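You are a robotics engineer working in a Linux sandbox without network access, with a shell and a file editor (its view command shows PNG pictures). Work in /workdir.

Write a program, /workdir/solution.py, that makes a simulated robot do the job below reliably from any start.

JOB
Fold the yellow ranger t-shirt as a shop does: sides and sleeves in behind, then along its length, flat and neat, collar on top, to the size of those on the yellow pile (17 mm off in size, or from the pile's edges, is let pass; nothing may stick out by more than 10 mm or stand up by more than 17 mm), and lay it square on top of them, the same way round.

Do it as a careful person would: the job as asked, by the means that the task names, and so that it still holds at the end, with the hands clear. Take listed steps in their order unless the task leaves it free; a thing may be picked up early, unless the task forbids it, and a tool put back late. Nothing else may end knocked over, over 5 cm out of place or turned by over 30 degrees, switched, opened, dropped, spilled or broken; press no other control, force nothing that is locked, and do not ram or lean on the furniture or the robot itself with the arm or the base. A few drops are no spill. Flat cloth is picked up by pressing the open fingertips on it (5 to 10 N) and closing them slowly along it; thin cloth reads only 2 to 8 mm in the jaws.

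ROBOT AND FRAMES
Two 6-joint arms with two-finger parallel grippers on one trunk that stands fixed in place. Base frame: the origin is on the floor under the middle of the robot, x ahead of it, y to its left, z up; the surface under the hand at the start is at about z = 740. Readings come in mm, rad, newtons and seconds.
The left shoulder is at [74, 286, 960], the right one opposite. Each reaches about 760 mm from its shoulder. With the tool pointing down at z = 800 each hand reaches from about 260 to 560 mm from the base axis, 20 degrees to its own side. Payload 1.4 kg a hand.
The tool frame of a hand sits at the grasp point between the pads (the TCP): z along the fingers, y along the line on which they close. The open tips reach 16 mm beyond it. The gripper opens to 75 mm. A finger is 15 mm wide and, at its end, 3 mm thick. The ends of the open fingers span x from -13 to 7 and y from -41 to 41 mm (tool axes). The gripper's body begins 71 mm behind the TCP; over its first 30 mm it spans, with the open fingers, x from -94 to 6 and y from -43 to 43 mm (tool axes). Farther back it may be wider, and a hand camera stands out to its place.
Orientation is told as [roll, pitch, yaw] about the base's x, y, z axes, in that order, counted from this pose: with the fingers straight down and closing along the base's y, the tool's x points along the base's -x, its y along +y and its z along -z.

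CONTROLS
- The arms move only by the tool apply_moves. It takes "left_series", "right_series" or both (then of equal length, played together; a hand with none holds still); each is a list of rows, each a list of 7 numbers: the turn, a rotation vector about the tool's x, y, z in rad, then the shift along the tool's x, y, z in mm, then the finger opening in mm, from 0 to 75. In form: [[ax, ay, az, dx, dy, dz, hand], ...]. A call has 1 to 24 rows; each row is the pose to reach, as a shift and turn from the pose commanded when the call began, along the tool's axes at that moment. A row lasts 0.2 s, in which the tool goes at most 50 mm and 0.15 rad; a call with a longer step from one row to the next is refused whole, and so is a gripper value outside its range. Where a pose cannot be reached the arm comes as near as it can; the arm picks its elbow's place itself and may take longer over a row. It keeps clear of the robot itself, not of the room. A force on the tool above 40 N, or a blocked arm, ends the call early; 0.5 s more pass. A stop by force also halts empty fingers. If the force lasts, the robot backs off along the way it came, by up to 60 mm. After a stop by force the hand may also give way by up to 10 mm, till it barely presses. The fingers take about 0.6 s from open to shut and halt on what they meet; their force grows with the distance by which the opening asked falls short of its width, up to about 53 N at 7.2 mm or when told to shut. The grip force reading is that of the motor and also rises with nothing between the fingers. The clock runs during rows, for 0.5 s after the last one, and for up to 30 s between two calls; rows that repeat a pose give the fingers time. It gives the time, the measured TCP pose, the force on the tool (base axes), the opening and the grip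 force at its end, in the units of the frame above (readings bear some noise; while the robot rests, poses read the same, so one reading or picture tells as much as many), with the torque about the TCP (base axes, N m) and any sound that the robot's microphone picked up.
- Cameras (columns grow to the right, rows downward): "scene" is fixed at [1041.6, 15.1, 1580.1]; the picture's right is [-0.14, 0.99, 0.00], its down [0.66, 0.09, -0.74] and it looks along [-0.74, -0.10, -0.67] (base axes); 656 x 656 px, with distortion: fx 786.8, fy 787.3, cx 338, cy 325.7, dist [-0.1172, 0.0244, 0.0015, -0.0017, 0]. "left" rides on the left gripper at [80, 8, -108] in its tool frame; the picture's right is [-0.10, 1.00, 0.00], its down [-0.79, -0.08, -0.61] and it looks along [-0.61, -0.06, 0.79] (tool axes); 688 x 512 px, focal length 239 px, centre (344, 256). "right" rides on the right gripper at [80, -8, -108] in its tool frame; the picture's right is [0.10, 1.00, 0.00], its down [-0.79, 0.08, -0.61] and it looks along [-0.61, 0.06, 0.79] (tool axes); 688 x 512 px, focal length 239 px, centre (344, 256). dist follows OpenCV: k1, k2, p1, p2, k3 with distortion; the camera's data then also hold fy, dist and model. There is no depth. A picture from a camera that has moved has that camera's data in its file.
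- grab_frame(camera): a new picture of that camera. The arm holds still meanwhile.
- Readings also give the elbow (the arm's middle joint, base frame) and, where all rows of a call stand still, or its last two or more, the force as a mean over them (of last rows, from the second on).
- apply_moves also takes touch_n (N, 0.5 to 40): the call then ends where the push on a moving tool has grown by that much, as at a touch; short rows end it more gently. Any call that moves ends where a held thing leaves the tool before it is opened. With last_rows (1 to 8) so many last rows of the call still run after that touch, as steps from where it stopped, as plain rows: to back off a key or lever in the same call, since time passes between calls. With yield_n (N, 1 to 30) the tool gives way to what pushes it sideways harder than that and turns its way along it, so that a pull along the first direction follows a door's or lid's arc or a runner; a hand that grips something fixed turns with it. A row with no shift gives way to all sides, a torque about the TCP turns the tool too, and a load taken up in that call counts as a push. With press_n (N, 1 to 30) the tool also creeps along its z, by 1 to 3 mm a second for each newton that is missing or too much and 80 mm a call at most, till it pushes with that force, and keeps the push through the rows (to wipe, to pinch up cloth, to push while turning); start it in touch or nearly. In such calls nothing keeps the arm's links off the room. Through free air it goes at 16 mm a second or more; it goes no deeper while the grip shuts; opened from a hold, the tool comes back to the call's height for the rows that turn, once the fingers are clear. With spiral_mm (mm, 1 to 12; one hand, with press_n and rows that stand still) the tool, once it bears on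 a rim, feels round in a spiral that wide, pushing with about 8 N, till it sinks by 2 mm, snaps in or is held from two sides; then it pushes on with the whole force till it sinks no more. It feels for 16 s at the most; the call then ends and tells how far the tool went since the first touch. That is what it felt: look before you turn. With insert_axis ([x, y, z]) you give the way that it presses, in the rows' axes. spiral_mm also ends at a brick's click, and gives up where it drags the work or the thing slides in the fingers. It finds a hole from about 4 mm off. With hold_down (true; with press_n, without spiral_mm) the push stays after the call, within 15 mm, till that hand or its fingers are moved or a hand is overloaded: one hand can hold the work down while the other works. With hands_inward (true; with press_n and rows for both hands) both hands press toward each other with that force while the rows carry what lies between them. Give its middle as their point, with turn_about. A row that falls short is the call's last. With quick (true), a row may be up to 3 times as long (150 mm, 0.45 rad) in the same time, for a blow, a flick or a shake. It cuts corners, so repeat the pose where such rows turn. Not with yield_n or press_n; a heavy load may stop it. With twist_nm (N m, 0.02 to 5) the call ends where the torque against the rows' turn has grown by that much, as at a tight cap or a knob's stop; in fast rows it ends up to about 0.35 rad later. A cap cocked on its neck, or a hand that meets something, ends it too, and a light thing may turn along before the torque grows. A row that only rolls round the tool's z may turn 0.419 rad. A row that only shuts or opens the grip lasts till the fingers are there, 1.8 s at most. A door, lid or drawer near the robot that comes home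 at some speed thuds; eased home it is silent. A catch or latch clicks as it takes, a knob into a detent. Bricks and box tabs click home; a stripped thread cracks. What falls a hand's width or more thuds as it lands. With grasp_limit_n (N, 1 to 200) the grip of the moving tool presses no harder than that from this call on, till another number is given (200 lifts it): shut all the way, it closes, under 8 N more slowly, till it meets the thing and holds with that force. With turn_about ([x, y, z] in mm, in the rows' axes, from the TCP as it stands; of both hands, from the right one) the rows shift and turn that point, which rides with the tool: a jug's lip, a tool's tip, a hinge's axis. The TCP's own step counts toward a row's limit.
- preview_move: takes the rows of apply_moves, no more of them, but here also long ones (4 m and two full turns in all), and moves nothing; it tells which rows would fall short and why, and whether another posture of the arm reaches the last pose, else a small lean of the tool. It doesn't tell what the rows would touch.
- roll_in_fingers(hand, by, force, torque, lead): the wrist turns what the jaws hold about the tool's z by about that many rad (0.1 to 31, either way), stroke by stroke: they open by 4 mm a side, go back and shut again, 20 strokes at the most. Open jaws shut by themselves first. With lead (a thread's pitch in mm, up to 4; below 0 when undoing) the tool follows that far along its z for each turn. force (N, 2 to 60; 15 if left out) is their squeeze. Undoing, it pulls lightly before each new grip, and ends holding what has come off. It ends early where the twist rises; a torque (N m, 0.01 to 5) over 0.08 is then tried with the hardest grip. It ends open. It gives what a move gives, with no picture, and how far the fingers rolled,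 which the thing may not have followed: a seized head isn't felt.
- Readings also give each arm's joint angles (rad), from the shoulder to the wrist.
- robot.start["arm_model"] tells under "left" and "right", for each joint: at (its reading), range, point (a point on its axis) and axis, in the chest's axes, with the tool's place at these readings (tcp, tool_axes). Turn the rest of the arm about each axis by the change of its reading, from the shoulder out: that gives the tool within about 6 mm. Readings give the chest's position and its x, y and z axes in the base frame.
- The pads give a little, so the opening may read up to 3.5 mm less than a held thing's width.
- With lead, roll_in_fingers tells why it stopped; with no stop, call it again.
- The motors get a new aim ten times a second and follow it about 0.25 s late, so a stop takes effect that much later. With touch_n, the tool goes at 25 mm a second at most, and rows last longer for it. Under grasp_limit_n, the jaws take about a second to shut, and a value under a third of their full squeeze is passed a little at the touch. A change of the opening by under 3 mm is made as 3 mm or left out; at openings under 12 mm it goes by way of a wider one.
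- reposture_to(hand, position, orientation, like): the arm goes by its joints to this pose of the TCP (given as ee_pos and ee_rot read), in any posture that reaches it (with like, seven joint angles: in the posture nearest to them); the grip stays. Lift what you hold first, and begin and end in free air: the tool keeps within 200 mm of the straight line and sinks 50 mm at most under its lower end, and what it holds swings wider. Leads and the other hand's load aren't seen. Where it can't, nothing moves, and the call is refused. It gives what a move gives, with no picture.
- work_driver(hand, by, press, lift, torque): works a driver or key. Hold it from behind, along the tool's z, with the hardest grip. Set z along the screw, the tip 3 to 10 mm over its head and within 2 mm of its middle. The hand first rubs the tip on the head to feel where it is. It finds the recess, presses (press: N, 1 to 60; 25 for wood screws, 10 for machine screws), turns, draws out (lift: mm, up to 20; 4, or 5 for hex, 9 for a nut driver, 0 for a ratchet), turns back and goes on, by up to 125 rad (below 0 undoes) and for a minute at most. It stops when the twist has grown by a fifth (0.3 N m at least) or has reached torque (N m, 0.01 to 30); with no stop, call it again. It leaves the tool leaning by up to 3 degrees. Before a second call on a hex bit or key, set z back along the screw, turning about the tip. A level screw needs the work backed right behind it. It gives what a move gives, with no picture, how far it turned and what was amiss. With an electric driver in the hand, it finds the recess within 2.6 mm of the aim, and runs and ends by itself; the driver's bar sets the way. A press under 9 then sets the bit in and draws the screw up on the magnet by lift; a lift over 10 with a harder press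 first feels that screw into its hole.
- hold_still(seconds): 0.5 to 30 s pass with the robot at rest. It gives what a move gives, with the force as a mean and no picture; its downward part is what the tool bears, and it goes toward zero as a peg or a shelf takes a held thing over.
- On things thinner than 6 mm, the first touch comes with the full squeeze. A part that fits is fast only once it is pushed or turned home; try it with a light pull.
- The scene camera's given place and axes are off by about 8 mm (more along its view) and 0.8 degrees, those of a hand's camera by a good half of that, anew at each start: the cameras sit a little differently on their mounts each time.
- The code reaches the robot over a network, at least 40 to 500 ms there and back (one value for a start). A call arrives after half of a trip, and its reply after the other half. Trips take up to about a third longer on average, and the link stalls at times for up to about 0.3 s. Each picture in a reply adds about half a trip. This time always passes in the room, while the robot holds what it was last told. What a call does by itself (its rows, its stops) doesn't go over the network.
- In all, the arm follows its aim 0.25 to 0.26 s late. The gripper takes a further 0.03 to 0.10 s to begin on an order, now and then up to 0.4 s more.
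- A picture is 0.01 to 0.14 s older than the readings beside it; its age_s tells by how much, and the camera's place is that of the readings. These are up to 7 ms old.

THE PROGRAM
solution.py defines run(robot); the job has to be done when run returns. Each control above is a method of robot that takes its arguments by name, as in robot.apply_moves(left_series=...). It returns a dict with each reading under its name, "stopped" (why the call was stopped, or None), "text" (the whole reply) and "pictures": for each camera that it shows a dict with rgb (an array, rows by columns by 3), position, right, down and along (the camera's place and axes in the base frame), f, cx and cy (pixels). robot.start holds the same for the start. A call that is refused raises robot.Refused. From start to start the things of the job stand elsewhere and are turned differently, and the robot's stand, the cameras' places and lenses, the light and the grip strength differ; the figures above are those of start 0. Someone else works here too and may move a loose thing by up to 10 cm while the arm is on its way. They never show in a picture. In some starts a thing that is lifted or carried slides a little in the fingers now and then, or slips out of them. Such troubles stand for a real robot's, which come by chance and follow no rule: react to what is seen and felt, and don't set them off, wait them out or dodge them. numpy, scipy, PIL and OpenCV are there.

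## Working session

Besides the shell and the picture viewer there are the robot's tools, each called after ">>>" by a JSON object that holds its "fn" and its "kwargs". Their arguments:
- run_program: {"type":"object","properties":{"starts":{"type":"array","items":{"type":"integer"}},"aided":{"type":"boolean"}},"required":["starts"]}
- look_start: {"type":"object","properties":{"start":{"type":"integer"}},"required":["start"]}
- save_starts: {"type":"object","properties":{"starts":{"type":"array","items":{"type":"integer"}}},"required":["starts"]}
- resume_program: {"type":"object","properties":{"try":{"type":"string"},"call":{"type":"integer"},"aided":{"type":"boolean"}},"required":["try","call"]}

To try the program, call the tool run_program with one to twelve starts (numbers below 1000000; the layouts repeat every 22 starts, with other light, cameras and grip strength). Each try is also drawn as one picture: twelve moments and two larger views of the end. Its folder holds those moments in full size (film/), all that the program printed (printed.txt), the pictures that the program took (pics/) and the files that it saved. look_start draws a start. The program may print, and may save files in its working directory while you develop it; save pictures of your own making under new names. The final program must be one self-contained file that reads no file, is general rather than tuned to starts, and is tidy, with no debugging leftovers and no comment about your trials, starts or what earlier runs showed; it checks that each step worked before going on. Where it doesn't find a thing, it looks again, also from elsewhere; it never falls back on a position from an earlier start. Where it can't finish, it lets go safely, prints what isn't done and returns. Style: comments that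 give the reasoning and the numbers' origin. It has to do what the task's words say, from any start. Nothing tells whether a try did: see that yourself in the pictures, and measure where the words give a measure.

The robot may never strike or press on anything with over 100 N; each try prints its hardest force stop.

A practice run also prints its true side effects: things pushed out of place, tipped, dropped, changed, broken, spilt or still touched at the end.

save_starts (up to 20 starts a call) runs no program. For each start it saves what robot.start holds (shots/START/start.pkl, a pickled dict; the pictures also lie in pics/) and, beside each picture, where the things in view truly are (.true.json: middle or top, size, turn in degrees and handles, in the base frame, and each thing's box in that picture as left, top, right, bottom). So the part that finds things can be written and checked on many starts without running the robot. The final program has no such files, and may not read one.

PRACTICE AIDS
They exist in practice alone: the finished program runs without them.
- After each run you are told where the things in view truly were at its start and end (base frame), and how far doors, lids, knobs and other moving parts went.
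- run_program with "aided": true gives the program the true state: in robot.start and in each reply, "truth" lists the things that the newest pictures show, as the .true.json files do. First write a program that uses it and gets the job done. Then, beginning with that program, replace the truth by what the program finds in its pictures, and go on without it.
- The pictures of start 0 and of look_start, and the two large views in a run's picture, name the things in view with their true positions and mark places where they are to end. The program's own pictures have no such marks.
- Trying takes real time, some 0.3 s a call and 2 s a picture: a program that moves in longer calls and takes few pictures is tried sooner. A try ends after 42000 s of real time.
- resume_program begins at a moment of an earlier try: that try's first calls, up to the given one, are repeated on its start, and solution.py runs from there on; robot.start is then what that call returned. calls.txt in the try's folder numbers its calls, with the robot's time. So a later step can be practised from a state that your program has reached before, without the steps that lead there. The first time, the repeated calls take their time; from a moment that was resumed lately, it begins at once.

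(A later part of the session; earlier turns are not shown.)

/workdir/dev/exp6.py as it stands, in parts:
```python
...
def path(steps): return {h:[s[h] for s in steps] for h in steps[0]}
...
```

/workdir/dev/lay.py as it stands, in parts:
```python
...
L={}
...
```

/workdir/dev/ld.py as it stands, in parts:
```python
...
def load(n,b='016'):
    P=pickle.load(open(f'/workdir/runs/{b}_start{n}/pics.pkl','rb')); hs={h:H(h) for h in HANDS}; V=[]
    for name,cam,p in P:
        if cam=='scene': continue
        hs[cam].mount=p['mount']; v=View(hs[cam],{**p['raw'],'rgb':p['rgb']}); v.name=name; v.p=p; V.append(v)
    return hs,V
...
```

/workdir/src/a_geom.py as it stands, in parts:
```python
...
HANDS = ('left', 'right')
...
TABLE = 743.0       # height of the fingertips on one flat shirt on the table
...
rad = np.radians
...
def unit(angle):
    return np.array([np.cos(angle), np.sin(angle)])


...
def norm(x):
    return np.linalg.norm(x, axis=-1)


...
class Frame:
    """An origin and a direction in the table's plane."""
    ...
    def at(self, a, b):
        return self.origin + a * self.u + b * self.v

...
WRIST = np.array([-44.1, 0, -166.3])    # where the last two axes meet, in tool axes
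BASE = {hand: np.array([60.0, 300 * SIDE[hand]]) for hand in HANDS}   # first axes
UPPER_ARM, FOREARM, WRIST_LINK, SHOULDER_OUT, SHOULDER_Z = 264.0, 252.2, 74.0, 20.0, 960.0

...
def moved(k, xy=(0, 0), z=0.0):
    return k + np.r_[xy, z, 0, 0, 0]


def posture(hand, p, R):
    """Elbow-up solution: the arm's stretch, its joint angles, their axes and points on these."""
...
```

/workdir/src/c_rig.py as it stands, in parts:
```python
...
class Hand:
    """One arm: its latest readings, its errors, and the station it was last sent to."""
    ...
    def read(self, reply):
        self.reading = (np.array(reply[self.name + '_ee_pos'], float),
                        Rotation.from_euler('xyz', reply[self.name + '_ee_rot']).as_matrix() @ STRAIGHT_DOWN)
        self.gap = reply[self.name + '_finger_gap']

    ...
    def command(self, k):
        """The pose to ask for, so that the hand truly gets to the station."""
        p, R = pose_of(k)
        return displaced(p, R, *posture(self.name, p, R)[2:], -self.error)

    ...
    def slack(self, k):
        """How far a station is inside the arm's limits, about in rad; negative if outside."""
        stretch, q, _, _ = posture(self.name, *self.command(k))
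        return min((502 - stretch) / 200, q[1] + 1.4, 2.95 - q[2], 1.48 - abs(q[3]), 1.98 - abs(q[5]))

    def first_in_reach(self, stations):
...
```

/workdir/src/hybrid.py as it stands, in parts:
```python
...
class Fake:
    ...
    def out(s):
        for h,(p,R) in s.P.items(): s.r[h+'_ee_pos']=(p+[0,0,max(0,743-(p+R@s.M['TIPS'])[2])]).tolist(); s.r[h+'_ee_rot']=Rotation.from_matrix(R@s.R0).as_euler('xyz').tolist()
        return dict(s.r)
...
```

```bash
cd /workdir; cat src/b_vision.py src/dev.py; cat build.sh
```

```text
# -------------------------------------------------------------------- vision

def colour_masks(rgb):
    """The smoothed picture, and where it shows cloth and bare table.

    Yellow cloth and its green print lack blue, which tells them from the grey
    table in any light; orange wood lacks green as well."""
    image = cv2.GaussianBlur(rgb.astype(np.float32), (0, 0), 0.8) + 2
    r, g, b = np.moveaxis(image, 2, 0)
    cloth = (b < 0.62 * g) & (g > 0.66 * r) & (g > 30)
    cloth = cv2.morphologyEx(cloth.astype(np.uint8), cv2.MORPH_OPEN, np.ones((3, 3), np.uint8)) > 0
    bare = (b > 0.7 * g) & (g > 0.75 * np.median(g[cloth] if cloth.any() else g))
    return image, cloth, bare


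def cloth_edges(image, cloth):
    """Sub-pixel points where cloth borders on bare table, and their outward normals."""
    contours, _ = cv2.findContours(cloth.astype(np.uint8), cv2.RETR_EXTERNAL, cv2.CHAIN_APPROX_NONE)
    steps = np.arange(-4, 4.1, 0.5)
    points, normals = [np.zeros((0, 2))], [np.zeros((0, 2))]
    for contour in contours:
        if cv2.contourArea(contour) < 300:
            continue
        line = ndimage.gaussian_filter1d(contour[:, 0].astype(float), 2, axis=0, mode='wrap')
        along = np.roll(line, -2, 0) - np.roll(line, 2, 0)
        out = along[:, ::-1] * [-1, 1] / (norm(along)[:, None] + 1e-9)
        probe = line[:, None] + steps[:, None] * out[:, None]
        g, b = (ndimage.map_coordinates(image[..., c], [probe[..., 1], probe[..., 0]], order=1, mode='nearest')
                for c in (1, 2))
        yellow = g - b
        inner, outer = yellow[:, :3].mean(1), yellow[:, -3:].mean(1)
        # Outside must lie table, not the picture's border or a dark finger.
        good = (((probe > 1) & (probe < np.array(cloth.shape[::-1]) - 2)).all((1, 2))
                & (g[:, -1] > 0.62 * g[:, 0]) & (b[:, -1] > 0.66 * g[:, -1]) & (inner - outer > 12))
        share = np.clip((yellow - outer[:, None]) / (inner - outer + 1e-6)[:, None], 0, 1)
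        points.append((line + (share.sum(1) * 0.5 - 3.8)[:, None] * out)[good])
        normals.append(out[good])
    return np.vstack(points), np.vstack(normals)


class View:
    """One picture of a hand camera, with what is needed to lay it onto a level plane."""

    def __init__(self, hand, picture):
        self.hand = hand
        self.focal, self.centre = picture['f'], np.array([picture['cx'], picture['cy']])
        place, axes = camera_pose(picture)
        R = axes @ hand.mount[1].T
        self.tool = (place - R @ hand.mount[0], R)
        self.joints = posture(hand.name, *self.tool)[2:]
        self.image, self.cloth, self.bare = colour_masks(picture['rgb'])
        self.edge, self.outward = cloth_edges(self.image, self.cloth)

    def camera(self, error=None):
        """Place, axes and focal length of the camera, put right by the hand's errors."""
        e = self.hand.error if error is None else error
        p, R = displaced(*self.tool, *self.joints, e)
        return (p + R @ (self.hand.mount[0] + e[6:9]), R @ self.hand.mount[1] @ turn(e[9:12]),
                self.focal * (1 + e[12]))

    def on_plane(self, pixels, z, error=None):
        place, axes, focal = self.camera(error)
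        rays = np.c_[(pixels - self.centre) / focal, np.ones(len(pixels))] @ axes.T
        return place[:2] + rays[:, :2] * ((z - place[2]) / np.minimum(rays[:, 2], -1e-3))[:, None]

    def pixels(self, xy, z):
        place, axes, focal = self.camera()
        q = (np.concatenate([xy, np.full_like(xy[..., :1], z)], -1) - place) @ axes
        return q[..., :2] / np.maximum(q[..., 2:], 1) * focal + self.centre

    def sample(self, layer, xy, z):
        at = self.pixels(xy, z).astype(np.float32)
        return cv2.remap(layer.astype(np.float32), at[..., 0], at[..., 1], cv2.INTER_LINEAR)

    def outline(self, z):
        """The cloth's edge on the plane z: points, outward normals and a pixel's size in mm."""
        points = self.on_plane(self.edge, z)
        along = self.on_plane(self.edge + self.outward[:, ::-1] * [-1, 1], z) - points
        out = self.on_plane(self.edge + self.outward, z) - points
        normals = along[:, ::-1] * [-1, 1] / (norm(along)[:, None] + 1e-9)
        size = (normals * out).sum(1)
        return points, normals * np.sign(size)[:, None], np.abs(size)

    def edge_beyond(self, xy, outward, z, reach=30):
        """How far the cloth's edge lies from a point in the direction outward, or None."""
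        points, normals, _ = self.outline(z)
        ahead, aside = Frame(xy, bearing(outward)).local(points).T
        near = (abs(ahead) < reach) & (abs(aside) < 7) & (normals @ outward > 0.3)
        return float(np.median(ahead[near])) if near.sum() >= 4 else None

    def print_middle(self, xy, z):
        """The middle of the green print within a folded shirt's reach of a point, or None."""
        grid = xy + 2.0 * np.stack(np.mgrid[-70:71, -70:71], -1)
        green = self.sample(self.cloth & (self.image[..., 1] > 1.1 * self.image[..., 0]), grid, z) > 0.5
        return grid[green].mean(0) if green.sum() > 150 else None

    def fingertips(self):
        """Pixels of the two wide-open fingertips, or None."""
        light = self.image[..., :2].max(2)
        tips = []
        for x, y in np.round(self.tip_pixels(NO_ERROR)).astype(int):
            patch = light[y - 22:y + 40, x - 25:x + 26]
            dark, bright = np.percentile(patch, [8, 70])
            labels, count = ndimage.label(patch < dark + 0.35 * (bright - dark))
            if bright < 1.4 * dark or not labels[-1].any():
                return None
            rows, columns = np.nonzero(labels == np.bincount(labels[-1][labels[-1] > 0]).argmax())
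            if rows.min() == 0:
                return None
            tips.append([x - 25 + columns[rows <= rows.min() + 2].mean(), y - 22 + rows.min()])
        return np.array(tips)

    def tip_pixels(self, error):
        q = (OPEN_TIPS - self.hand.mount[0] - error[6:9]) @ (self.hand.mount[1] @ turn(error[9:12]))
        return q[:, :2] / q[:, 2:] * self.focal * (1 + error[12]) + self.centre


# The corners of the open fingertips that stand highest in the picture, in tool axes.
OPEN_TIPS = np.array([[3.0, -39.3, 16], [3.0, 39.3, 16]])

# Spread of a hand's errors: six joint offsets, the camera's shift and turn on its
# mount, its focal length, and a shift of the whole arm. They follow the stated
# tolerances: degrees in the wrist, millimetres and half a degree for the camera.
ERROR_SPREAD = np.r_[rad([0.8, 0.4, 0.5, 2.7, 1.5, 2.4]), 3, 3, 6, rad([0.3] * 3), 0.01, 2, 4, 2]
NO_ERROR = np.zeros(len(ERROR_SPREAD))


def camera_pose(picture):
    u, _, vt = np.linalg.svd(np.array([picture['right'], picture['down'], picture['along']]).T)
    return np.array(picture['position'], float), u @ vt


class Template:
    """An outline, clockwise seen from above, as dense points with outward normals."""

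    def __init__(self, corners):
        points, normals = [], []
        for a, b in zip(corners, np.roll(corners, -1, 0)):
            count = max(1, int(norm(b - a)))
            points.append(a + ((np.arange(count) + 0.5) / count)[:, None] * (b - a))
            normals.append(np.tile(perp(b - a) / norm(b - a), (count, 1)))
        self.corners, self.points, self.normals = corners, np.vstack(points), np.vstack(normals)
        # Normals count in the match, so that an edge is not taken for the one that faces it.
        self.tree = cKDTree(np.c_[self.points, 15 * self.normals])

    def match(self, frame, points, normals):
        """For edge points: the distance to the outline, and its nearest points and normals."""
        distance, index = self.tree.query(np.c_[frame.local(points), 15 * frame.local(normals + frame.origin)])
        return distance, self.points[index], self.normals[index]

    def fit(self, frame, points, normals, reach=(60, 40, 25, 15, 12, 12)):
        """Pull the frame onto the edge points; also gives the share of the outline that is seen there."""
        for limit in reach:
            distance, near, facing = self.match(frame, points, normals)
            use = distance < limit
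            if use.sum() < 30:
                return frame, 0.0
            q, n = frame.local(points[use]), facing[use]
            gap = ((q - near[use]) * n).sum(1)
            weight = 1 / np.sqrt(1 + (4 * gap / limit)**2)
            lever = (q[:, 0] * n[:, 1] - q[:, 1] * n[:, 0]) / 200
            A = np.c_[n, lever] * weight[:, None]
            da, db, swing = np.linalg.solve(A.T @ A + 0.3 * np.eye(3), A.T @ (gap * weight))
            frame = Frame(frame.at(da, db), frame.angle + swing / 200)
        return frame, float(np.mean(cKDTree(frame.local(points)).query(self.points)[0] < 8))

    def agreement(self, frame, points, normals):
        """The share of the edge points near the outline that lie right on it."""
        distance = self.match(frame, points, normals)[0]
        return float(np.sum(distance < 10) / max(np.sum(distance < 40), 30))

    def search(self, views, z, ignore=()):
        """The frame in which the outline best covers cloth and is ringed by table; and a score, 1 at best."""
        cell, corner, size = 8.0, np.array([-200.0, -1100]), 93
        grid = corner + cell * np.stack(np.mgrid[:170, :250], -1)
        evidence = np.zeros(grid.shape[:2], np.float32)
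        for view in views:
            evidence += view.sample(view.cloth.astype(int) - view.bare, grid, z)
        evidence = np.clip(evidence, -1, 1)
        for polygon in ignore:
            cv2.fillPoly(evidence, [np.round((polygon - corner) / cell)[:, ::-1].astype(np.int32)], 0)
        middle, best = self.points.mean(0), (-1, None)
        for angle in rad(np.arange(-180, 180, 6)):
            inside = np.zeros((size, size), np.float32)
            polygon = Frame((size // 2, size // 2), angle).world((self.corners - middle) / cell)
            cv2.fillPoly(inside, [np.round(polygon[:, ::-1]).astype(np.int32)], 1)
            kernel = 2 * inside - cv2.dilate(inside, np.ones((9, 9), np.uint8))
            score = cv2.filter2D(evidence, -1, kernel, borderType=cv2.BORDER_CONSTANT) / np.abs(kernel).sum()
            i = np.unravel_index(score.argmax(), score.shape)
            if score[i] > best[0]:
                best = (score[i], Frame(Frame(grid[i], angle).at(*-middle), angle))
        return best[1], float(best[0])


def calibrate(views, shirt):
    """Fit the shirt's frame and both hands' errors to all pictures of the spread shirt.

    The readings are off by degrees, which is centimetres on the table. The shirt is
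    a flat target of known outline, and the fingertips show how each camera is mounted."""
    hands = list({view.hand.name: view.hand for view in views}.values())
    tips = [view.fingertips() for view in views]
    for limit in (70, 35, 18, 12):
        matches = []
        for view in views:
            points, normals, size = (x[::3] for x in view.outline(TABLE))
            distance, near, facing = SPREAD.match(shirt, points, normals)
            use = (distance < limit) & (size < 8)
            matches.append((view.edge[::3][use], near[use], facing[use], size[use]))

        def unpack(x):
            return Frame(x[:2], x[2] / 200), {h.name: e * ERROR_SPREAD for h, e in zip(hands, x[3:].reshape(len(hands), -1))}

        def residuals(x):
            frame, errors = unpack(x)
            parts = []
            for view, tip, (pixels, near, facing, size) in zip(views, tips, matches):
                error = errors[view.hand.name]
                gap = ((frame.local(view.on_plane(pixels, TABLE, error)) - near) * facing).sum(1) / (size + 0.7)
                # Neighbouring edge points share their errors, hence the small weight.
                parts.append(0.4 * gap / (1 + (8 * gap / limit)**2)**0.25)
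                if tip is not None:
                    parts.append(np.tanh((view.tip_pixels(error) - tip).ravel() / 15) * 7)
            return np.concatenate(parts + [x[3:]])

        x = np.r_[shirt.origin, shirt.angle * 200, np.concatenate([h.error / ERROR_SPREAD for h in hands])]
        shirt, errors = unpack(least_squares(residuals, x, max_nfev=6).x)
        for hand in hands:
            hand.recalibrate(errors[hand.name])
    return shirt


class Oblong(Frame):
    """A roughly oblong outline. The frame sits in the middle of its rear edge."""

    def __init__(self, points, normals, angle):
        # Four times the normals' direction is the same on all four sides.
        angle += np.angle(np.exp(4j * (np.arctan2(normals[:, 1], normals[:, 0]) - angle)).sum()) / 4
        for _ in range(3):
            frame = Frame((0, 0), angle)
            q, n = frame.local(points), frame.local(normals)
            sides = [q[n @ facing > 0.8] for facing in ((-1, 0), (1, 0), (0, 1), (0, -1))]
            if min(map(len, sides)) < 15:
                raise Failed('the cloth does not show four edges')
            slopes = [theilslopes(*side[::max(1, len(side) // 60)].T[::-1])[0] for side in sides[2:]]
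            angle += np.mean(slopes)
        rear, front, left, right = (np.median(side[:, i // 2]) for i, side in enumerate(sides))
        super().__init__(frame.at(rear, (left + right) / 2), frame.angle)
        self.length, self.width = front - rear, left - right
        self.points, self.normals = self.local(points), n
        self.middle = self.at(self.length / 2, 0)

    def side_at(self, a, side):
        """Where the left (side 1) or the right (side -1) edge runs at a."""
        near = (abs(self.points[:, 0] - a) < 30) & (side * self.normals[:, 1] > 0.7)
        return np.median(self.points[near, 1]) if near.sum() > 4 else side * self.width / 2

    def __repr__(self): return Frame.__repr__(self) + ' %.0f x %.0f' % (self.length, self.width)  #dev


SPREAD = Template(SHIRT)
ON_PILE = Template(np.array([(-1, 1), (1, 1), (1, -1), (-1, -1)]) * FOLDED / 2)


import os, pickle, time, sys, traceback
class Dev:
    def __init__(s):
        s.log=open('log.txt','w'); s.t0=time.time(); s.pics=[]; s.t=0; s.truth=None; s.pile=None
        m=re.search(r'start(\d+)',os.getcwd()); s.start=int(m.group(1)) if m else -1
    def say(s,*a): print('%5.1f w%4d'%(s.t,time.time()-s.t0),*a,file=s.log,flush=True)
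    def who(s):
        n=[]; f=sys._getframe(2)
        while f and len(n)<2:
            if f.f_code.co_name not in('play','go','view','note','keep','<listcomp>','look'): n.append(f.f_code.co_name)
            f=f.f_back
        return '/'.join(n[::-1])
    def note(s,rig,hs):
        r=rig.reply; s.t=r['t']; f=lambda a:','.join('%d'%x for x in np.round(a))
        s.say(s.who(),'|',' | '.join('%s %s e %s F %s g %.1f'%(h.name[0],f(h.where()[:3]),f((h.where()-h.key)[:3]),f(r[h.name+'_wrist_force']),h.gap) for h in hs),(r['stopped'] or '')[:70],[l[:110] for l in r['text'].split('\n') if 'short' in l or 'sound' in l] or '')
    def keep(s,rig,hand,r,name=None,cam=None):
        cam=cam or hand.name; p=dict(r['pictures'][cam]); name=name or s.who().split('/')[-1]
        p['raw']={k:v for k,v in p.items() if k!='rgb'}; p['error']=hand.error.copy(); p['mount']=hand.mount; p['truth']=r.get('truth'); p['key']=hand.key.copy()
        if cam!='scene':
            v=View.__new__(View); v.hand=hand; v.focal=p['f']; c,A=camera_pose(p); R=A@hand.mount[1].T; v.tool=(c-R@hand.mount[0],R); v.joints=posture(hand.name,*v.tool)[2:]
            c,A,f=v.camera(); p.update(position=c,right=A[:,0],down=A[:,1],along=A[:,2],f=f)
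        s.pics.append((name,cam,p)); pickle.dump(s.pics,open('pics.pkl','wb'))
        for t in r.get('truth') or []:
            if 'ranger' in t['name']: s.truth=t
            if 'folded' in t['name'] and t['centre'][2]>785: s.pile=t
    def shot(s,rig,name,*cams):
        for c in cams: s.keep(rig,rig.left if c=='left' else rig.right,rig.robot.grab_frame(camera=c),name,c)
        s.tell(name)
    def name(s,name):
        s.pics[-1]=(name,)+s.pics[-1][1:]; pickle.dump(s.pics,open('pics.pkl','wb')); s.tell(name)
    def tell(s,name):
        t=s.truth; f=lambda a:str(np.array(a).astype(int).tolist()).replace(' ','')
        if t: s.say('TRUE',name,'top',t['top_z'],'c',f(t['centre']),'own',f(t['own_corners']),'neck',f(t['neck']),'cor',f(np.array(t['corners'])[:,:2]),'pile',s.pile and (f(s.pile['centre']),s.pile['yaw']+90))
    def bad(s,hand,path):
        k=min((k for k,_ in path),key=hand.slack); st,q,_,_=posture(hand.name,*hand.command(k)); v=[(502-st)/200,q[1]+1.4,2.95-q[2],1.48-abs(q[3]),1.98-abs(q[5])]
        s.say('PATH slack',hand.name[0],round(min(v),2),'s2346'[int(np.argmin(v))],k[:3].round(),np.degrees(k[3:]).round())
    def pick(s,*a): return a[s.V%len(a)]
D=Dev()
# build.sh main.py : development build
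cd /workdir; cat src/a_geom.py src/b_vision.py src/c_rig.py src/dev.py "$@" > solution.py
```

```bash
cd /workdir; cat src/hybrid.py dev/fake.py dev/lay.py; python3 dev/lay.py
```

```text
import inspect
L={0: ([200.0, -104.0], 0.08295010039229771, [354.0, -588.0], -0.5235987755982988), 1: ([267.5, -91.0], 0.20394026441881735, [363.0, -487.0], 0.5061454830783556), 2: ([181.5, -16.0], -0.0990963082313135, [347.0, -488.0], -0.4363323129985824), 3: ([211.5, 91.0], -0.13392066508383849, [442.0, -307.0], 0.3141592653589793), 4: ([189.5, -96.5], 0.021860728719970076, [298.0, -412.0], -0.03490658503988659), 5: ([223.5, 20.0], -0.20168544096232538, [331.0, -508.0], 0.2617993877991494), 6: ([175.0, -5.5], 0.031095964064645785, [380.0, -442.0], -0.4014257279586958), 7: ([295.0, -111.0], 0.25837819612682483, [412.0, -484.0], -0.20943951023931956), 8: ([262.5, 21.5], 0.1304968970325195, [352.0, -470.0], 0.08726646259971647), 9: ([267.0, 45.0], -0.28969157124515965, None, None), 10: ([311.5, -70.0], -0.17820622443698445, [392.0, -473.0], -0.2617993877991494), 11: ([289.0, 31.0], 0.2729199640683971, [376.0, -345.0], -0.19198621771937624), 12: ([198.0, 123.0], -0.05524327298990124, [441.0, -367.0], -0.08726646259971647), 13: ([269.0, -31.5], 0.19355550644143407, [450.0, -385.0], -0.017453292519943295), 14: ([310.0, 49.5], 0.19355550644143407, [400.0, -286.0], 0.10471975511965978), 15: ([186.5, -146.5], 0.04484907684335138, [389.0, -618.0], 0.33161255787892263), 16: ([251.5, 86.0], 0.18315279702821238, [401.0, -419.0], -0.10471975511965978), 17: ([222.0, 24.0], -0.07147158754764404, [420.0, -480.0], 0.22689280275926285), 18: ([219.5, -58.0], 0.2820917090861256, [343.0, -402.0], 0.19198621771937624), 19: ([310.0, -32.0], -0.08524327350864742, [500.0, -491.0], -0.5585053606381855), 20: ([283.0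, -216.5], 0.45129620419896227, [494.0, -552.0], -0.22689280275926285), 21: ([183.0, 62.0], 0.05294586241737243, [362.0, -335.0], -0.15707963267948966)}
class Fake:
    class Refused(Exception): pass
    def __init__(s,M,n,start):
        s.start=start
        s.M=M;  s.lay=L[n]; s.r=dict(s.start); s.R0=M['STRAIGHT_DOWN']
        s.P={h:(np.array(s.r[h+'_ee_pos']),Rotation.from_euler('xyz',s.r[h+'_ee_rot']).as_matrix()@s.R0) for h in('left','right')}; s.mount={}
        for h,(p,R) in s.P.items(): c,A=M['camera_pose'](s.start['pictures'][h]); s.mount[h]=(R.T@(c-p),R.T@A)
    def out(s):
        for h,(p,R) in s.P.items(): s.r[h+'_ee_pos']=(p+[0,0,max(0,743-(p+R@s.M['TIPS'])[2])]).tolist(); s.r[h+'_ee_rot']=Rotation.from_matrix(R@s.R0).as_euler('xyz').tolist()
        return dict(s.r)
    def reposture_to(s,hand,position,orientation,like): s.P[hand]=(np.array(position),Rotation.from_euler('xyz',orientation).as_matrix()@s.R0); s.r['t']+=1.5; s.r[hand+'_joint angles']=like; return s.out()
    def apply_moves(s,**kw):
        for h in('left','right'):
            rows=kw.get(h+'_series')
            if rows:
                a=np.array([[0]*7]+rows); assert len(rows)<=24; T=s.M['turn']
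                assert np.linalg.norm(np.diff(a[:,3:6],axis=0),axis=1).max()<=50,'step'
                w=max(np.linalg.norm(s.M['turn_vector'](T(x[:3]).T@T(y[:3]))) for x,y in zip(a,a[1:])); assert w<=0.15,('turn',w)
                p,R=s.P[h]; s.P[h]=(p+R@a[-1,3:6],R@T(a[-1,:3])); n=len(rows); s.r[h+'_finger_gap']=max(4,rows[-1][6])
                if 'insert_axis' in kw and n==3: s.P[h]=(s.P[h][0]+30*R@kw['insert_axis'],s.P[h][1])
        s.r['t']+=n*.2+.8; return s.out()
    def hold_still(s,seconds): return s.out()
    def grab_frame(s,camera):
        M=s.M; F=M['Frame']
        if camera=='scene': return {'pictures':{'scene':s.start['pictures']['scene']}}
        st=inspect.stack(); names=[f.function for f in st]; job=[f.frame.f_locals['self'] for f in st if type(f.frame.f_locals.get('self')).__name__=='Job'][0]
        p,R=s.P[camera]; c=p+R@s.mount[camera][0]; A=R@s.mount[camera][1]
        v,u=np.mgrid[:512:2,:688:2]; ray=np.stack([(u-344)/239,(v-256)/239,np.ones(u.shape)],-1)@A.T; im=np.full((256,344,3),(150,140,130),np.uint8)
        def draw(poly,z,col):
            xy=c[:2]+ray[...,:2]*((z-c[2])/np.minimum(ray[...,2],-1e-3))[...,None]; m=np.zeros((2400,2400),np.uint8); cv2.fillPoly(m,[np.round(poly+1200).astype(np.int32)],1)
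            im[cv2.remap(m,(xy[...,0]+1200).astype(np.float32),(xy[...,1]+1200).astype(np.float32),cv2.INTER_NEAREST)>0]=col
        box=lambda a0,a1,w:np.array([(a0,w),(a1,w),(a1,-w),(a0,-w)],float); Y=(170,130,40); S=M['SHIRT']; placed=getattr(job,'placed',False)
        if 'fold_second_side' in names: sh=job.shirt.world(np.c_[S[:,0],np.maximum(S[:,1]*job.side,-96)*job.side])
        elif 'fold_in_half' in names and 'view' in names and s.r['left_finger_gap']<6: sh=job.shirt.world(box(100,332,94))
        elif 'swing_round' in names or 'fold_in_half' in names: sh=job.shirt.world(box(0,432,94))
        elif 'lay_on_pile' in names: sh=job.shirt.world(box(0,215,94))
        else: sh=F(s.lay[0],s.lay[1]).world(S)
        if not placed: draw(sh,743,Y)
        pile=F(s.lay[2],s.lay[3]) if s.lay[2] is not None else F((512,-476),0)
        for z in (750,765,780,792): draw(pile.world(box(-113,102,90)),z,Y)
        draw(pile.world(box(-60,0,40)),802,(50,110,45))
        return {'pictures':{camera:dict(rgb=cv2.resize(im,(688,512)),position=c,right=A[:,0],down=A[:,1],along=A[:,2],f=239.,cx=344.5,cy=256.5)}}

RAISE=75.
class Hybrid(Fake):
    def __init__(s,robot,n): Fake.__init__(s,globals(),n,robot.start); s.robot=robot; s.Refused=robot.Refused; s.sunk={h:np.zeros(3) for h in HANDS}; s.real={h:v for h,v in s.P.items()}; s.P={h:(p-[0,0,RAISE],R) for h,(p,R) in s.P.items()}; s.start=s.out()|{'pictures':{c:dict(p,position=np.array(p['position'])-[0,0,RAISE]) for c,p in robot.start['pictures'].items()}}; s.seen=set()
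    def check(s,kw,what):
        n=max([len(kw.get(h+'_series',[])) for h in HANDS]+[1]); a={}
        for h in HANDS:
            p,R=s.P[h]; p0,R0=s.real[h]; rows=kw.get(h+'_series') or [[0]*6+[40]]*n
            a[h+'_series']=[[*turn_vector(R0.T@R@turn(r[:3])).tolist(),*(R0.T@(p+R@r[3:6]-p0)).tolist(),r[6]] for r in rows]
        t=s.robot.preview_move(**a)['text']
        if 'every row' not in t:
            st=[f.function for f in inspect.stack()]; who='/'.join([x for x in st[2:] if x not in('play','go','run','<module>')][:3][::-1])
            if who not in s.seen: s.seen.add(who); D.say('PREV',who,[(s.P[h][0]).round().tolist() for h in HANDS],t[:330].replace('\n',' '))
    def sync(s):
        # carry the real arms to the raised virtual poses
        rig=s.__dict__.get('rig'); 
        ways={h:(s.real[h],(s.P[h][0]+[0,0,max(0,min(RAISE,900-s.P[h][0][2]))],s.P[h][1])) for h in HANDS}
        n=int(max(max(norm(b[0]-a[0])/45,norm(turn_vector(a[1].T@b[1]))/.14) for a,b in ways.values()))+1
        for i in range(0,n,24):
            m=min(24,n-i); kw={}
            for h,(a,b) in ways.items():
                p0,R0=s.real[h]; w=turn_vector(a[1].T@b[1]); P=[(a[0]+(b[0]-a[0])*(i+j+1)/n,a[1]@turn(w*(i+j+1)/n)) for j in range(m)]
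                kw[h+'_series']=[[*turn_vector(R0.T@R).tolist(),*(R0.T@(p-p0)).tolist(),40] for p,R in P]; s.real[h]=P[-1]
            r=s.robot.apply_moves(**kw)
            if 'out of reach' in r['text'] or r['stopped']:
                for h in HANDS: s.real[h]=(np.array(r[h+'_ee_pos']),Rotation.from_euler('xyz',r[h+'_ee_rot']).as_matrix()@s.R0)
    def reposture_to(s,hand,position,orientation,like):
        p=np.array(position); p[2]+=max(0,min(RAISE,900-p[2])); R=Rotation.from_euler('xyz',orientation).as_matrix()@s.R0
        out=Fake.reposture_to(s,hand,position,orientation,like)
        try: s.robot.reposture_to(hand=hand,position=p.tolist(),orientation=orientation,like=like); s.real[hand]=(p,R)
        except s.Refused: D.say('PREV jump refused',hand,p.round()); s.sync()
        s.check({},'jump'); return out
    def apply_moves(s,**kw):
        s.check(kw,'move'); before={h:s.P[h] for h in HANDS}; out=Fake.apply_moves(s,**kw)
        if max(norm(s.P[h][0][:2]-s.real[h][0][:2])+200*norm(turn_vector(s.P[h][1].T@s.real[h][1]))+max(0,s.P[h][0][2]-s.real[h][0][2]) for h in HANDS)>45: s.sync()
        return out
def run(robot):
    D.keep=lambda *a:0; D.name=lambda *a:0; D.shot=lambda *a:0; D.note=lambda *a:0; last=None
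    for n in LAYOUTS[D.start%len(LAYOUTS)]:
        D.say('LAYOUT',n); D.V=VV(n); f=Hybrid(robot,n)
        if last: f.real=last.real; f.P=last.P; f.start=f.out()|{'pictures':f.start['pictures']}
        try:
            job=Job(f)
            for h in job.rig.hands:
                h.mount=f.mount[h.name]; job.rig.jump(h,h.station((300,430*h.side),1010,rad(-30*h.side)))
            job.shirt=Frame(*L[n][:2]); job.views=[]; job.first_views=[]; c=Frame(*L[n][2:]) if L[n][2] else Frame((512,-476),0); job.pile=type('P',(),{'middle':c.origin})
            job.find_pile(job.shirt.world(SHIRT)); job.turn_over(); job.fold_second_side(); job.swing_round(); job.fold_in_half(); job.lay_on_pile()
        except Exception as e: D.say('EXC',traceback.format_exc()[-400:])
        last=f
LAYOUTS=[list(range(22))[i::6] for i in range(6)]
VV=lambda n:[0,2,3,5][n%4]+6*(n%5)
import sys,pickle,json,os,inspect,numpy as np,cv2,time
sys.path.insert(0,'/workdir/dev')
from lay import L
from scipy.spatial.transform import Rotation
# dry run: an ideal arm, cloth drawn where the program expects it
class Fake:
    class Refused(Exception): pass
    def __init__(s,M,n):
        s.M=M; s.start=pickle.load(open(f'/workdir/shots/{n}/start.pkl','rb')); s.lay=L[n]; s.r=dict(s.start); s.R0=M['STRAIGHT_DOWN']
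        s.P={h:(np.array(s.r[h+'_ee_pos']),Rotation.from_euler('xyz',s.r[h+'_ee_rot']).as_matrix()@s.R0) for h in('left','right')}; s.mount={}
        for h,(p,R) in s.P.items(): c,A=M['camera_pose'](s.start['pictures'][h]); s.mount[h]=(R.T@(c-p),R.T@A)
    def out(s):
        for h,(p,R) in s.P.items(): s.r[h+'_ee_pos']=(p+[0,0,max(0,743-(p+R@s.M['TIPS'])[2])]).tolist(); s.r[h+'_ee_rot']=Rotation.from_matrix(R@s.R0).as_euler('xyz').tolist()
        return dict(s.r)
    def reposture_to(s,hand,position,orientation,like): s.P[hand]=(np.array(position),Rotation.from_euler('xyz',orientation).as_matrix()@s.R0); s.r['t']+=1.5; s.r[hand+'_joint angles']=like; return s.out()
    def apply_moves(s,**kw):
        for h in('left','right'):
            rows=kw.get(h+'_series')
            if rows:
                a=np.array([[0]*7]+rows); assert len(rows)<=24; T=s.M['turn']
                assert np.linalg.norm(np.diff(a[:,3:6],axis=0),axis=1).max()<=50,'step'
                w=max(np.linalg.norm(s.M['turn_vector'](T(x[:3]).T@T(y[:3]))) for x,y in zip(a,a[1:])); assert w<=0.15,('turn',w)
                p,R=s.P[h]; s.P[h]=(p+R@a[-1,3:6],R@T(a[-1,:3])); n=len(rows); s.r[h+'_finger_gap']=max(4,rows[-1][6])
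                if 'insert_axis' in kw and n==3: s.P[h]=(s.P[h][0]+30*R@kw['insert_axis'],s.P[h][1])
        s.r['t']+=n*.2+.8; return s.out()
    def hold_still(s,seconds): return s.out()
    def grab_frame(s,camera):
        M=s.M; F=M['Frame']
        if camera=='scene': return {'pictures':{'scene':s.start['pictures']['scene']}}
        st=inspect.stack(); names=[f.function for f in st]; job=[f.frame.f_locals['self'] for f in st if type(f.frame.f_locals.get('self')).__name__=='Job'][0]
        p,R=s.P[camera]; c=p+R@s.mount[camera][0]; A=R@s.mount[camera][1]
        v,u=np.mgrid[:512:2,:688:2]; ray=np.stack([(u-344)/239,(v-256)/239,np.ones(u.shape)],-1)@A.T; im=np.full((256,344,3),(150,140,130),np.uint8)
        def draw(poly,z,col):
            xy=c[:2]+ray[...,:2]*((z-c[2])/np.minimum(ray[...,2],-1e-3))[...,None]; m=np.zeros((2400,2400),np.uint8); cv2.fillPoly(m,[np.round(poly+1200).astype(np.int32)],1)
            im[cv2.remap(m,(xy[...,0]+1200).astype(np.float32),(xy[...,1]+1200).astype(np.float32),cv2.INTER_NEAREST)>0]=col
        box=lambda a0,a1,w:np.array([(a0,w),(a1,w),(a1,-w),(a0,-w)],float); Y=(170,130,40); S=M['SHIRT']; placed=getattr(job,'placed',False)
        if 'fold_second_side' in names: sh=job.shirt.world(np.c_[S[:,0],np.maximum(S[:,1]*job.side,-96)*job.side])
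        elif 'fold_in_half' in names and 'view' in names and s.r['left_finger_gap']<6: sh=job.shirt.world(box(100,332,94))
        elif 'swing_round' in names or 'fold_in_half' in names: sh=job.shirt.world(box(0,432,94))
        elif 'lay_on_pile' in names: sh=job.shirt.world(box(0,215,94))
        else: sh=F(s.lay[0],s.lay[1]).world(S)
        if not placed: draw(sh,743,Y)
        pile=F(s.lay[2],s.lay[3]) if s.lay[2] is not None else F((512,-476),0)
        for z in (750,765,780,792): draw(pile.world(box(-113,102,90)),z,Y)
        draw(pile.world(box(-60,0,40)),802,(50,110,45))
        return {'pictures':{camera:dict(rgb=cv2.resize(im,(688,512)),position=c,right=A[:,0],down=A[:,1],along=A[:,2],f=239.,cx=344.5,cy=256.5)}}
if __name__=='__main__':
    for n in sys.argv[1:]:
        d=f'/tmp/dry_start{n}'; os.makedirs(d,exist_ok=True); os.chdir(d); M={}; exec(open('/workdir/solution.py').read(),M)
        M['pickle']=type('P',(),{'dump':staticmethod(lambda *a:0)}); f=Fake(M,int(n)%22); M['run'](f)
        print('--',n,'t',round(f.r['t']),[l.strip()[:3]+l.strip()[11:].replace('PATH slack','') for l in open('log.txt') if 'PATH' in l or 'UNR' in l or 'OPT' in l or 'MODE' in l])
import json,numpy as np
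L={}
for n in range(22):
    T={}
    for k in (n,n+22):
      for c in('scene','left','right'):
        try:
            for t in json.load(open(f'/workdir/shots/{k}/pics/000_{c}.true.json'))['things']: T[str(t['centre'])]=t
        except FileNotFoundError: pass
    P=[t for t in T.values() if 'folded' in t['name']]; t=[t for t in T.values() if 'ranger' in t['name']][0]
    oc=np.array(t['own_corners'])[:,:2]; hem=(oc[0]+oc[1])/2; u=np.array(t['neck'][:2])-hem
    p=max(P,key=lambda t:t['centre'][2]) if P else None
    L[n]=(hem,np.arctan2(u[1],u[0]),p and np.array(p['centre'][:2]),p and np.radians(p['yaw']+90),[x['name'] for x in T.values() if 'shirt' not in x['name']])
if __name__=='__main__':
    for n,(h,th,pc,pt,o) in L.items(): print(n,h.round(),round(np.degrees(th)),pc,pt and round(np.degrees(pt)),o)
0 [ 200. -104.] 5 [ 354. -588.] -30 []
1 [268. -91.] 12 [ 363. -487.] 29 []
2 [182. -16.] -6 [ 347. -488.] -25 []
3 [212.  91.] -8 [ 442. -307.] 18 []
4 [190. -96.] 1 [ 298. -412.] -2 []
5 [224.  20.] -12 [ 331. -508.] 15 []
6 [175.  -6.] 2 [ 380. -442.] -23 []
7 [ 295. -111.] 15 [ 412. -484.] -12 []
8 [262.  22.] 7 [ 352. -470.] 5 []
9 [267.  45.] -17 None None []
10 [312. -70.] -10 [ 392. -473.] -15 []
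11 [289.  31.] 16 [ 376. -345.] -11 []
12 [198. 123.] -3 [ 441. -367.] -5 []
13 [269. -32.] 11 [ 450. -385.] -1 []
14 [310.  50.] 11 [ 400. -286.] 6 []
15 [ 186. -146.] 3 [ 389. -618.] 19 []
16 [252.  86.] 10 [ 401. -419.] -6 []
17 [222.  24.] -4 [ 420. -480.] 13 []
18 [220. -58.] 16 [ 343. -402.] 11 []
19 [310. -32.] -5 [ 500. -491.] -32 []
20 [ 283. -216.] 26 [ 494. -552.] -13 []
21 [183.  62.] 3 [ 362. -335.] -9 []
```

```bash
cd /workdir; python3 - <<'E'
import re
s=open('src/c_rig.py').read()
s=s.replace('''        stretch, q, _, _ = posture(self.name, *self.command(k))
        return min((502 - stretch) / 200, q[1] + 1.4, 2.95 - q[2], 1.48 - abs(q[3]), 1.98 - abs(q[5]))
''','''        p, R = self.command(k)
        stretch, q, _, _ = posture(self.name, p, R)
        # The camera and the wrist have to stay off the beam that carries the arms.
        clear = min(norm(np.maximum((p + R @ point)[[0, 2]] - BEAM_EDGE, 0)) - radius
                    for point, radius in ((self.mount[0], 40), (WRIST, 58)))
        return min((502 - stretch) / 200, clear / 200, q[1] + 1.4, 2.95 - q[2], 1.48 - abs(q[3]), 1.98 - abs(q[5]))
''')
open('src/c_rig.py','w').write(s)
s=open('src/a_geom.py').read()
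s=s.replace('''UPPER_ARM, FOREARM,''','''BEAM_EDGE = np.array([165.0, 845])      # x and z of the trunk's upper front edge
UPPER_ARM, FOREARM,''',1)
open('src/a_geom.py','w').write(s)
E
cat > dev/t8.py <<'E'
import sys,pickle; sys.path.insert(0,'/workdir/dev')
from lay import L
exec(open('/workdir/src/a_geom.py').read()); exec(open('/workdir/src/b_vision.py').read()); exec(open('/workdir/src/c_rig.py').read())
import itertools
st=pickle.load(open('/workdir/shots/0/start.pkl','rb')); H={h:Hand(h,st) for h in HANDS}
for n in range(22):
    sh=Frame(*L[n][:2]); out=[]
    for side in (1,-1):
        hem,col=(H['right'],H['left'])[::side]; res=[]
        for hand,places,twists in ((hem,(40,50,60,70),(0,10,20,30)),(col,(380,365,350,335),(0,))):
            best=None
            for a,tw,l in itertools.product(places,twists,range(-20,43,4)):
                yaw=sh.angle+side*rad(tw); k=np.r_[sh.at(a,side*100),TABLE,yaw,rad(l)*unit(yaw)]
                s=hand.slack(k); c=abs(a-places[0])/100+rad(tw)+2*rad(l)**2-20*min(s,0)
                if best is None or c<best[0]: best=(c,a,tw,l,s)
            res.append(best)
        out.append((res[0][0]+res[1][0],side,res))
    print(n,' || '.join('%+d %.2f '%(sd,c)+' '.join('a%d t%d l%d s%.2f;'%r[1:] for r in res) for c,sd,res in sorted(out)))
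E
python3 dev/t8.py; grep -n "165\|845" -r dev/*.py | head
```

```text
0 +1 0.63 a40 t0 l-16 s0.03; a380 t0 l28 s0.05; || -1 2.48 a40 t0 l4 s-0.12; a380 t0 l16 s0.03;
1 +1 0.62 a40 t0 l0 s0.04; a380 t0 l32 s0.02; || -1 1.50 a40 t20 l20 s-0.01; a365 t0 l32 s0.03;
2 -1 0.19 a40 t0 l-16 s0.00; a380 t0 l8 s0.01; || +1 0.51 a40 t0 l-16 s0.02; a380 t0 l24 s0.06;
3 -1 0.44 a40 t0 l-12 s0.01; a380 t0 l24 s0.03; || +1 1.77 a70 t30 l12 s-0.03; a380 t0 l20 s0.01;
4 +1 0.63 a40 t0 l-16 s0.02; a380 t0 l28 s0.04; || -1 1.96 a40 t0 l0 s-0.09; a380 t0 l12 s0.04;
5 -1 0.24 a40 t0 l-12 s0.03; a380 t0 l16 s0.05; || +1 0.62 a40 t0 l0 s0.01; a380 t0 l32 s0.03;
6 -1 0.31 a40 t0 l-16 s0.01; a380 t0 l16 s0.04; || +1 0.33 a40 t0 l-20 s0.02; a380 t0 l12 s0.01;
7 +1 0.92 a40 t0 l0 s0.15; a350 t0 l32 s0.04; || -1 2.19 a40 t30 l28 s-0.01; a335 t0 l32 s0.05;
8 +1 0.35 a40 t0 l0 s0.05; a380 t0 l24 s0.00; || -1 1.07 a40 t0 l0 s0.16; a335 t0 l32 s0.03;
9 -1 0.24 a40 t0 l0 s0.01; a380 t0 l20 s0.00; || +1 1.08 a40 t0 l4 s0.02; a335 t0 l32 s0.04;
10 -1 0.87 a40 t0 l20 s0.01; a380 t0 l32 s0.03; || +1 5.19 a40 t0 l0 s0.25; a335 t0 l40 s-0.19;
11 +1 0.36 a40 t0 l4 s0.01; a380 t0 l24 s0.04; || -1 2.80 a40 t0 l0 s0.20; a335 t0 l40 s-0.07;
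12 -1 0.74 a40 t0 l-12 s-0.00; a380 t0 l32 s0.04; || +1 3.56 a40 t0 l8 s-0.17; a380 t0 l16 s0.09;
13 +1 0.48 a40 t0 l0 s0.05; a380 t0 l28 s0.05; || -1 0.94 a40 t0 l0 s0.02; a365 t0 l36 s0.01;
14 +1 0.78 a40 t0 l16 s0.05; a380 t0 l32 s0.03; || -1 4.25 a40 t0 l0 s0.18; a335 t0 l40 s-0.14;
15 +1 0.78 a40 t0 l-16 s0.01; a380 t0 l32 s0.00; || -1 4.33 a40 t0 l20 s-0.20; a380 t0 l12 s0.08;
16 +1 1.09 a60 t30 l16 s-0.00; a380 t0 l16 s-0.00; || -1 1.42 a40 t0 l0 s0.13; a335 t0 l40 s0.01;
17 -1 0.39 a40 t0 l-8 s0.01; a380 t0 l24 s0.05; || +1 0.49 a40 t0 l-4 s0.01; a380 t0 l28 s0.08;
18 +1 0.24 a40 t0 l-16 s0.03; a380 t0 l12 s0.04; || -1 0.62 a40 t0 l0 s0.03; a380 t0 l32 s0.06;
19 -1 1.01 a40 t0 l12 s0.04; a350 t0 l32 s0.05; || +1 1.50 a40 t0 l0 s0.12; a335 t0 l40 s-0.00;
20 +1 0.77 a40 t0 l0 s0.03; a365 t0 l32 s0.02; || -1 9.79 a70 t30 l40 s-0.36; a365 t0 l32 s0.02;
21 -1 0.63 a40 t0 l-16 s0.02; a380 t0 l28 s0.07; || +1 0.94 a40 t0 l-8 s-0.04; a380 t0 l8 s0.01;
dev/exp6.py:88:    tr=np.array([112,0])-G; off=ang(tr); ell=165
dev/t4.py:6:half=np.array([(0,0),(0,166.4),(265,165.5),(249,200),(343,255.5),(400,156),(437,63),(448,53),(441,42),(436,22),(434,0)],float)
dev/t5.py:6:half=np.array([(0,0),(0,166.4),(265,165.5),(249,200),(343,255.5),(400,156),(437,63),(448,53),(441,42),(436,22),(434,0)],float)
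dev/vis.py:5:HALF=np.array([(0,0),(0,166.4),(265,165.5),(247,201),(346,254),(408,140),(438,63),(449,53),(441,42),(436,22),(434,0)],float)
```

```bash
cd /workdir; python3 - <<'E'
s=open('src/c_rig.py').read()
s=s.replace('''        p, R = self.command(k)
        stretch, q, _, _ = posture(self.name, p, R)
        # The camera and the wrist have to stay off the beam that carries the arms.
        clear = min(norm(np.maximum((p + R @ point)[[0, 2]] - BEAM_EDGE, 0)) - radius
                    for point, radius in ((self.mount[0], 40), (WRIST, 58)))
        return min((502 - stretch) / 200, clear / 200, q[1] + 1.4, 2.95 - q[2], 1.48 - abs(q[3]), 1.98 - abs(q[5]))
''','''        stretch, q, _, _ = posture(self.name, *self.command(k))
        return min((502 - stretch) / 200, q[1] + 1.4, 2.95 - q[2], 1.48 - abs(q[3]), 1.98 - abs(q[5]))

    def clearance(self, k):
        """How far the camera and the wrist stay from the beam that carries the arms, on slack's scale."""
        p, R = self.command(k)
        return min(norm(np.maximum((p + R @ point)[[0, 2]] - BEAM_EDGE, 0)) - radius
                   for point, radius in ((self.mount[0], 32), (WRIST, 58))) / 200
''')
open('src/c_rig.py','w').write(s)
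s=open('dev/t8.py').read()
s=s.replace("s=hand.slack(k);","s=min(hand.slack(k),hand.clearance(moved(k,z=-25)));").replace("range(-20,43,4)","range(-24,43,4)")
open('dev/t8.py','w').write(s)
E
python3 dev/t8.py
```

```text
0 +1 0.72 a40 t0 l-20 s0.03; a380 t0 l28 s0.05; || -1 2.55 a70 t30 l12 s-0.07; a380 t0 l16 s0.03;
1 +1 0.62 a40 t0 l0 s0.06; a380 t0 l32 s0.02; || -1 1.42 a40 t10 l24 s-0.01; a365 t0 l32 s0.03;
2 +1 0.59 a40 t0 l-20 s0.02; a380 t0 l24 s0.06; || -1 0.61 a50 t0 l-20 s-0.01; a380 t0 l8 s0.01;
3 -1 0.51 a40 t0 l-16 s0.01; a380 t0 l24 s0.03; || +1 1.54 a70 t30 l16 s-0.02; a380 t0 l20 s0.01;
4 +1 0.72 a40 t0 l-20 s0.01; a380 t0 l28 s0.04; || -1 2.91 a70 t30 l8 s-0.10; a380 t0 l12 s0.04;
5 -1 0.31 a40 t0 l-16 s0.04; a380 t0 l16 s0.05; || +1 0.62 a40 t0 l0 s0.02; a380 t0 l32 s0.03;
6 -1 0.50 a50 t0 l-20 s0.01; a380 t0 l16 s0.04; || +1 0.53 a60 t0 l-20 s0.03; a380 t0 l12 s0.01;
7 +1 0.92 a40 t0 l0 s0.17; a350 t0 l32 s0.04; || -1 2.19 a40 t30 l28 s-0.01; a335 t0 l32 s0.05;
8 +1 0.35 a40 t0 l0 s0.05; a380 t0 l24 s0.00; || -1 1.07 a40 t0 l0 s0.18; a335 t0 l32 s0.03;
9 -1 0.24 a40 t0 l0 s0.02; a380 t0 l20 s0.00; || +1 1.08 a40 t0 l4 s0.02; a335 t0 l32 s0.04;
10 -1 0.87 a40 t0 l20 s0.01; a380 t0 l32 s0.03; || +1 5.19 a40 t0 l0 s0.25; a335 t0 l40 s-0.19;
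11 +1 0.36 a40 t0 l4 s0.01; a380 t0 l24 s0.04; || -1 2.80 a40 t0 l0 s0.20; a335 t0 l40 s-0.07;
12 -1 0.87 a40 t0 l-20 s0.03; a380 t0 l32 s0.04; || +1 3.11 a70 t30 l16 s-0.10; a380 t0 l16 s0.09;
13 +1 0.48 a40 t0 l0 s0.07; a380 t0 l28 s0.05; || -1 0.94 a40 t0 l0 s0.02; a365 t0 l36 s0.01;
14 +1 0.78 a40 t0 l16 s0.05; a380 t0 l32 s0.03; || -1 4.25 a40 t0 l0 s0.18; a335 t0 l40 s-0.14;
15 +1 0.97 a50 t0 l-20 s0.03; a380 t0 l32 s0.00; || -1 3.71 a40 t10 l20 s-0.16; a380 t0 l12 s0.08;
16 +1 0.98 a50 t30 l16 s0.03; a380 t0 l16 s-0.00; || -1 1.42 a40 t0 l0 s0.15; a335 t0 l40 s0.01;
17 -1 0.44 a40 t0 l-12 s0.03; a380 t0 l24 s0.05; || +1 0.52 a40 t0 l-8 s0.05; a380 t0 l28 s0.08;
18 +1 0.33 a40 t0 l-20 s0.03; a380 t0 l12 s0.04; || -1 0.62 a40 t0 l0 s0.04; a380 t0 l32 s0.06;
19 -1 1.01 a40 t0 l12 s0.04; a350 t0 l32 s0.05; || +1 1.50 a40 t0 l0 s0.12; a335 t0 l40 s-0.00;
20 +1 0.77 a40 t0 l0 s0.04; a365 t0 l32 s0.02; || -1 9.79 a70 t30 l40 s-0.36; a365 t0 l32 s0.02;
21 -1 0.72 a40 t0 l-20 s0.01; a380 t0 l28 s0.07; || +1 2.01 a50 t0 l-12 s-0.09; a380 t0 l8 s0.01;
```

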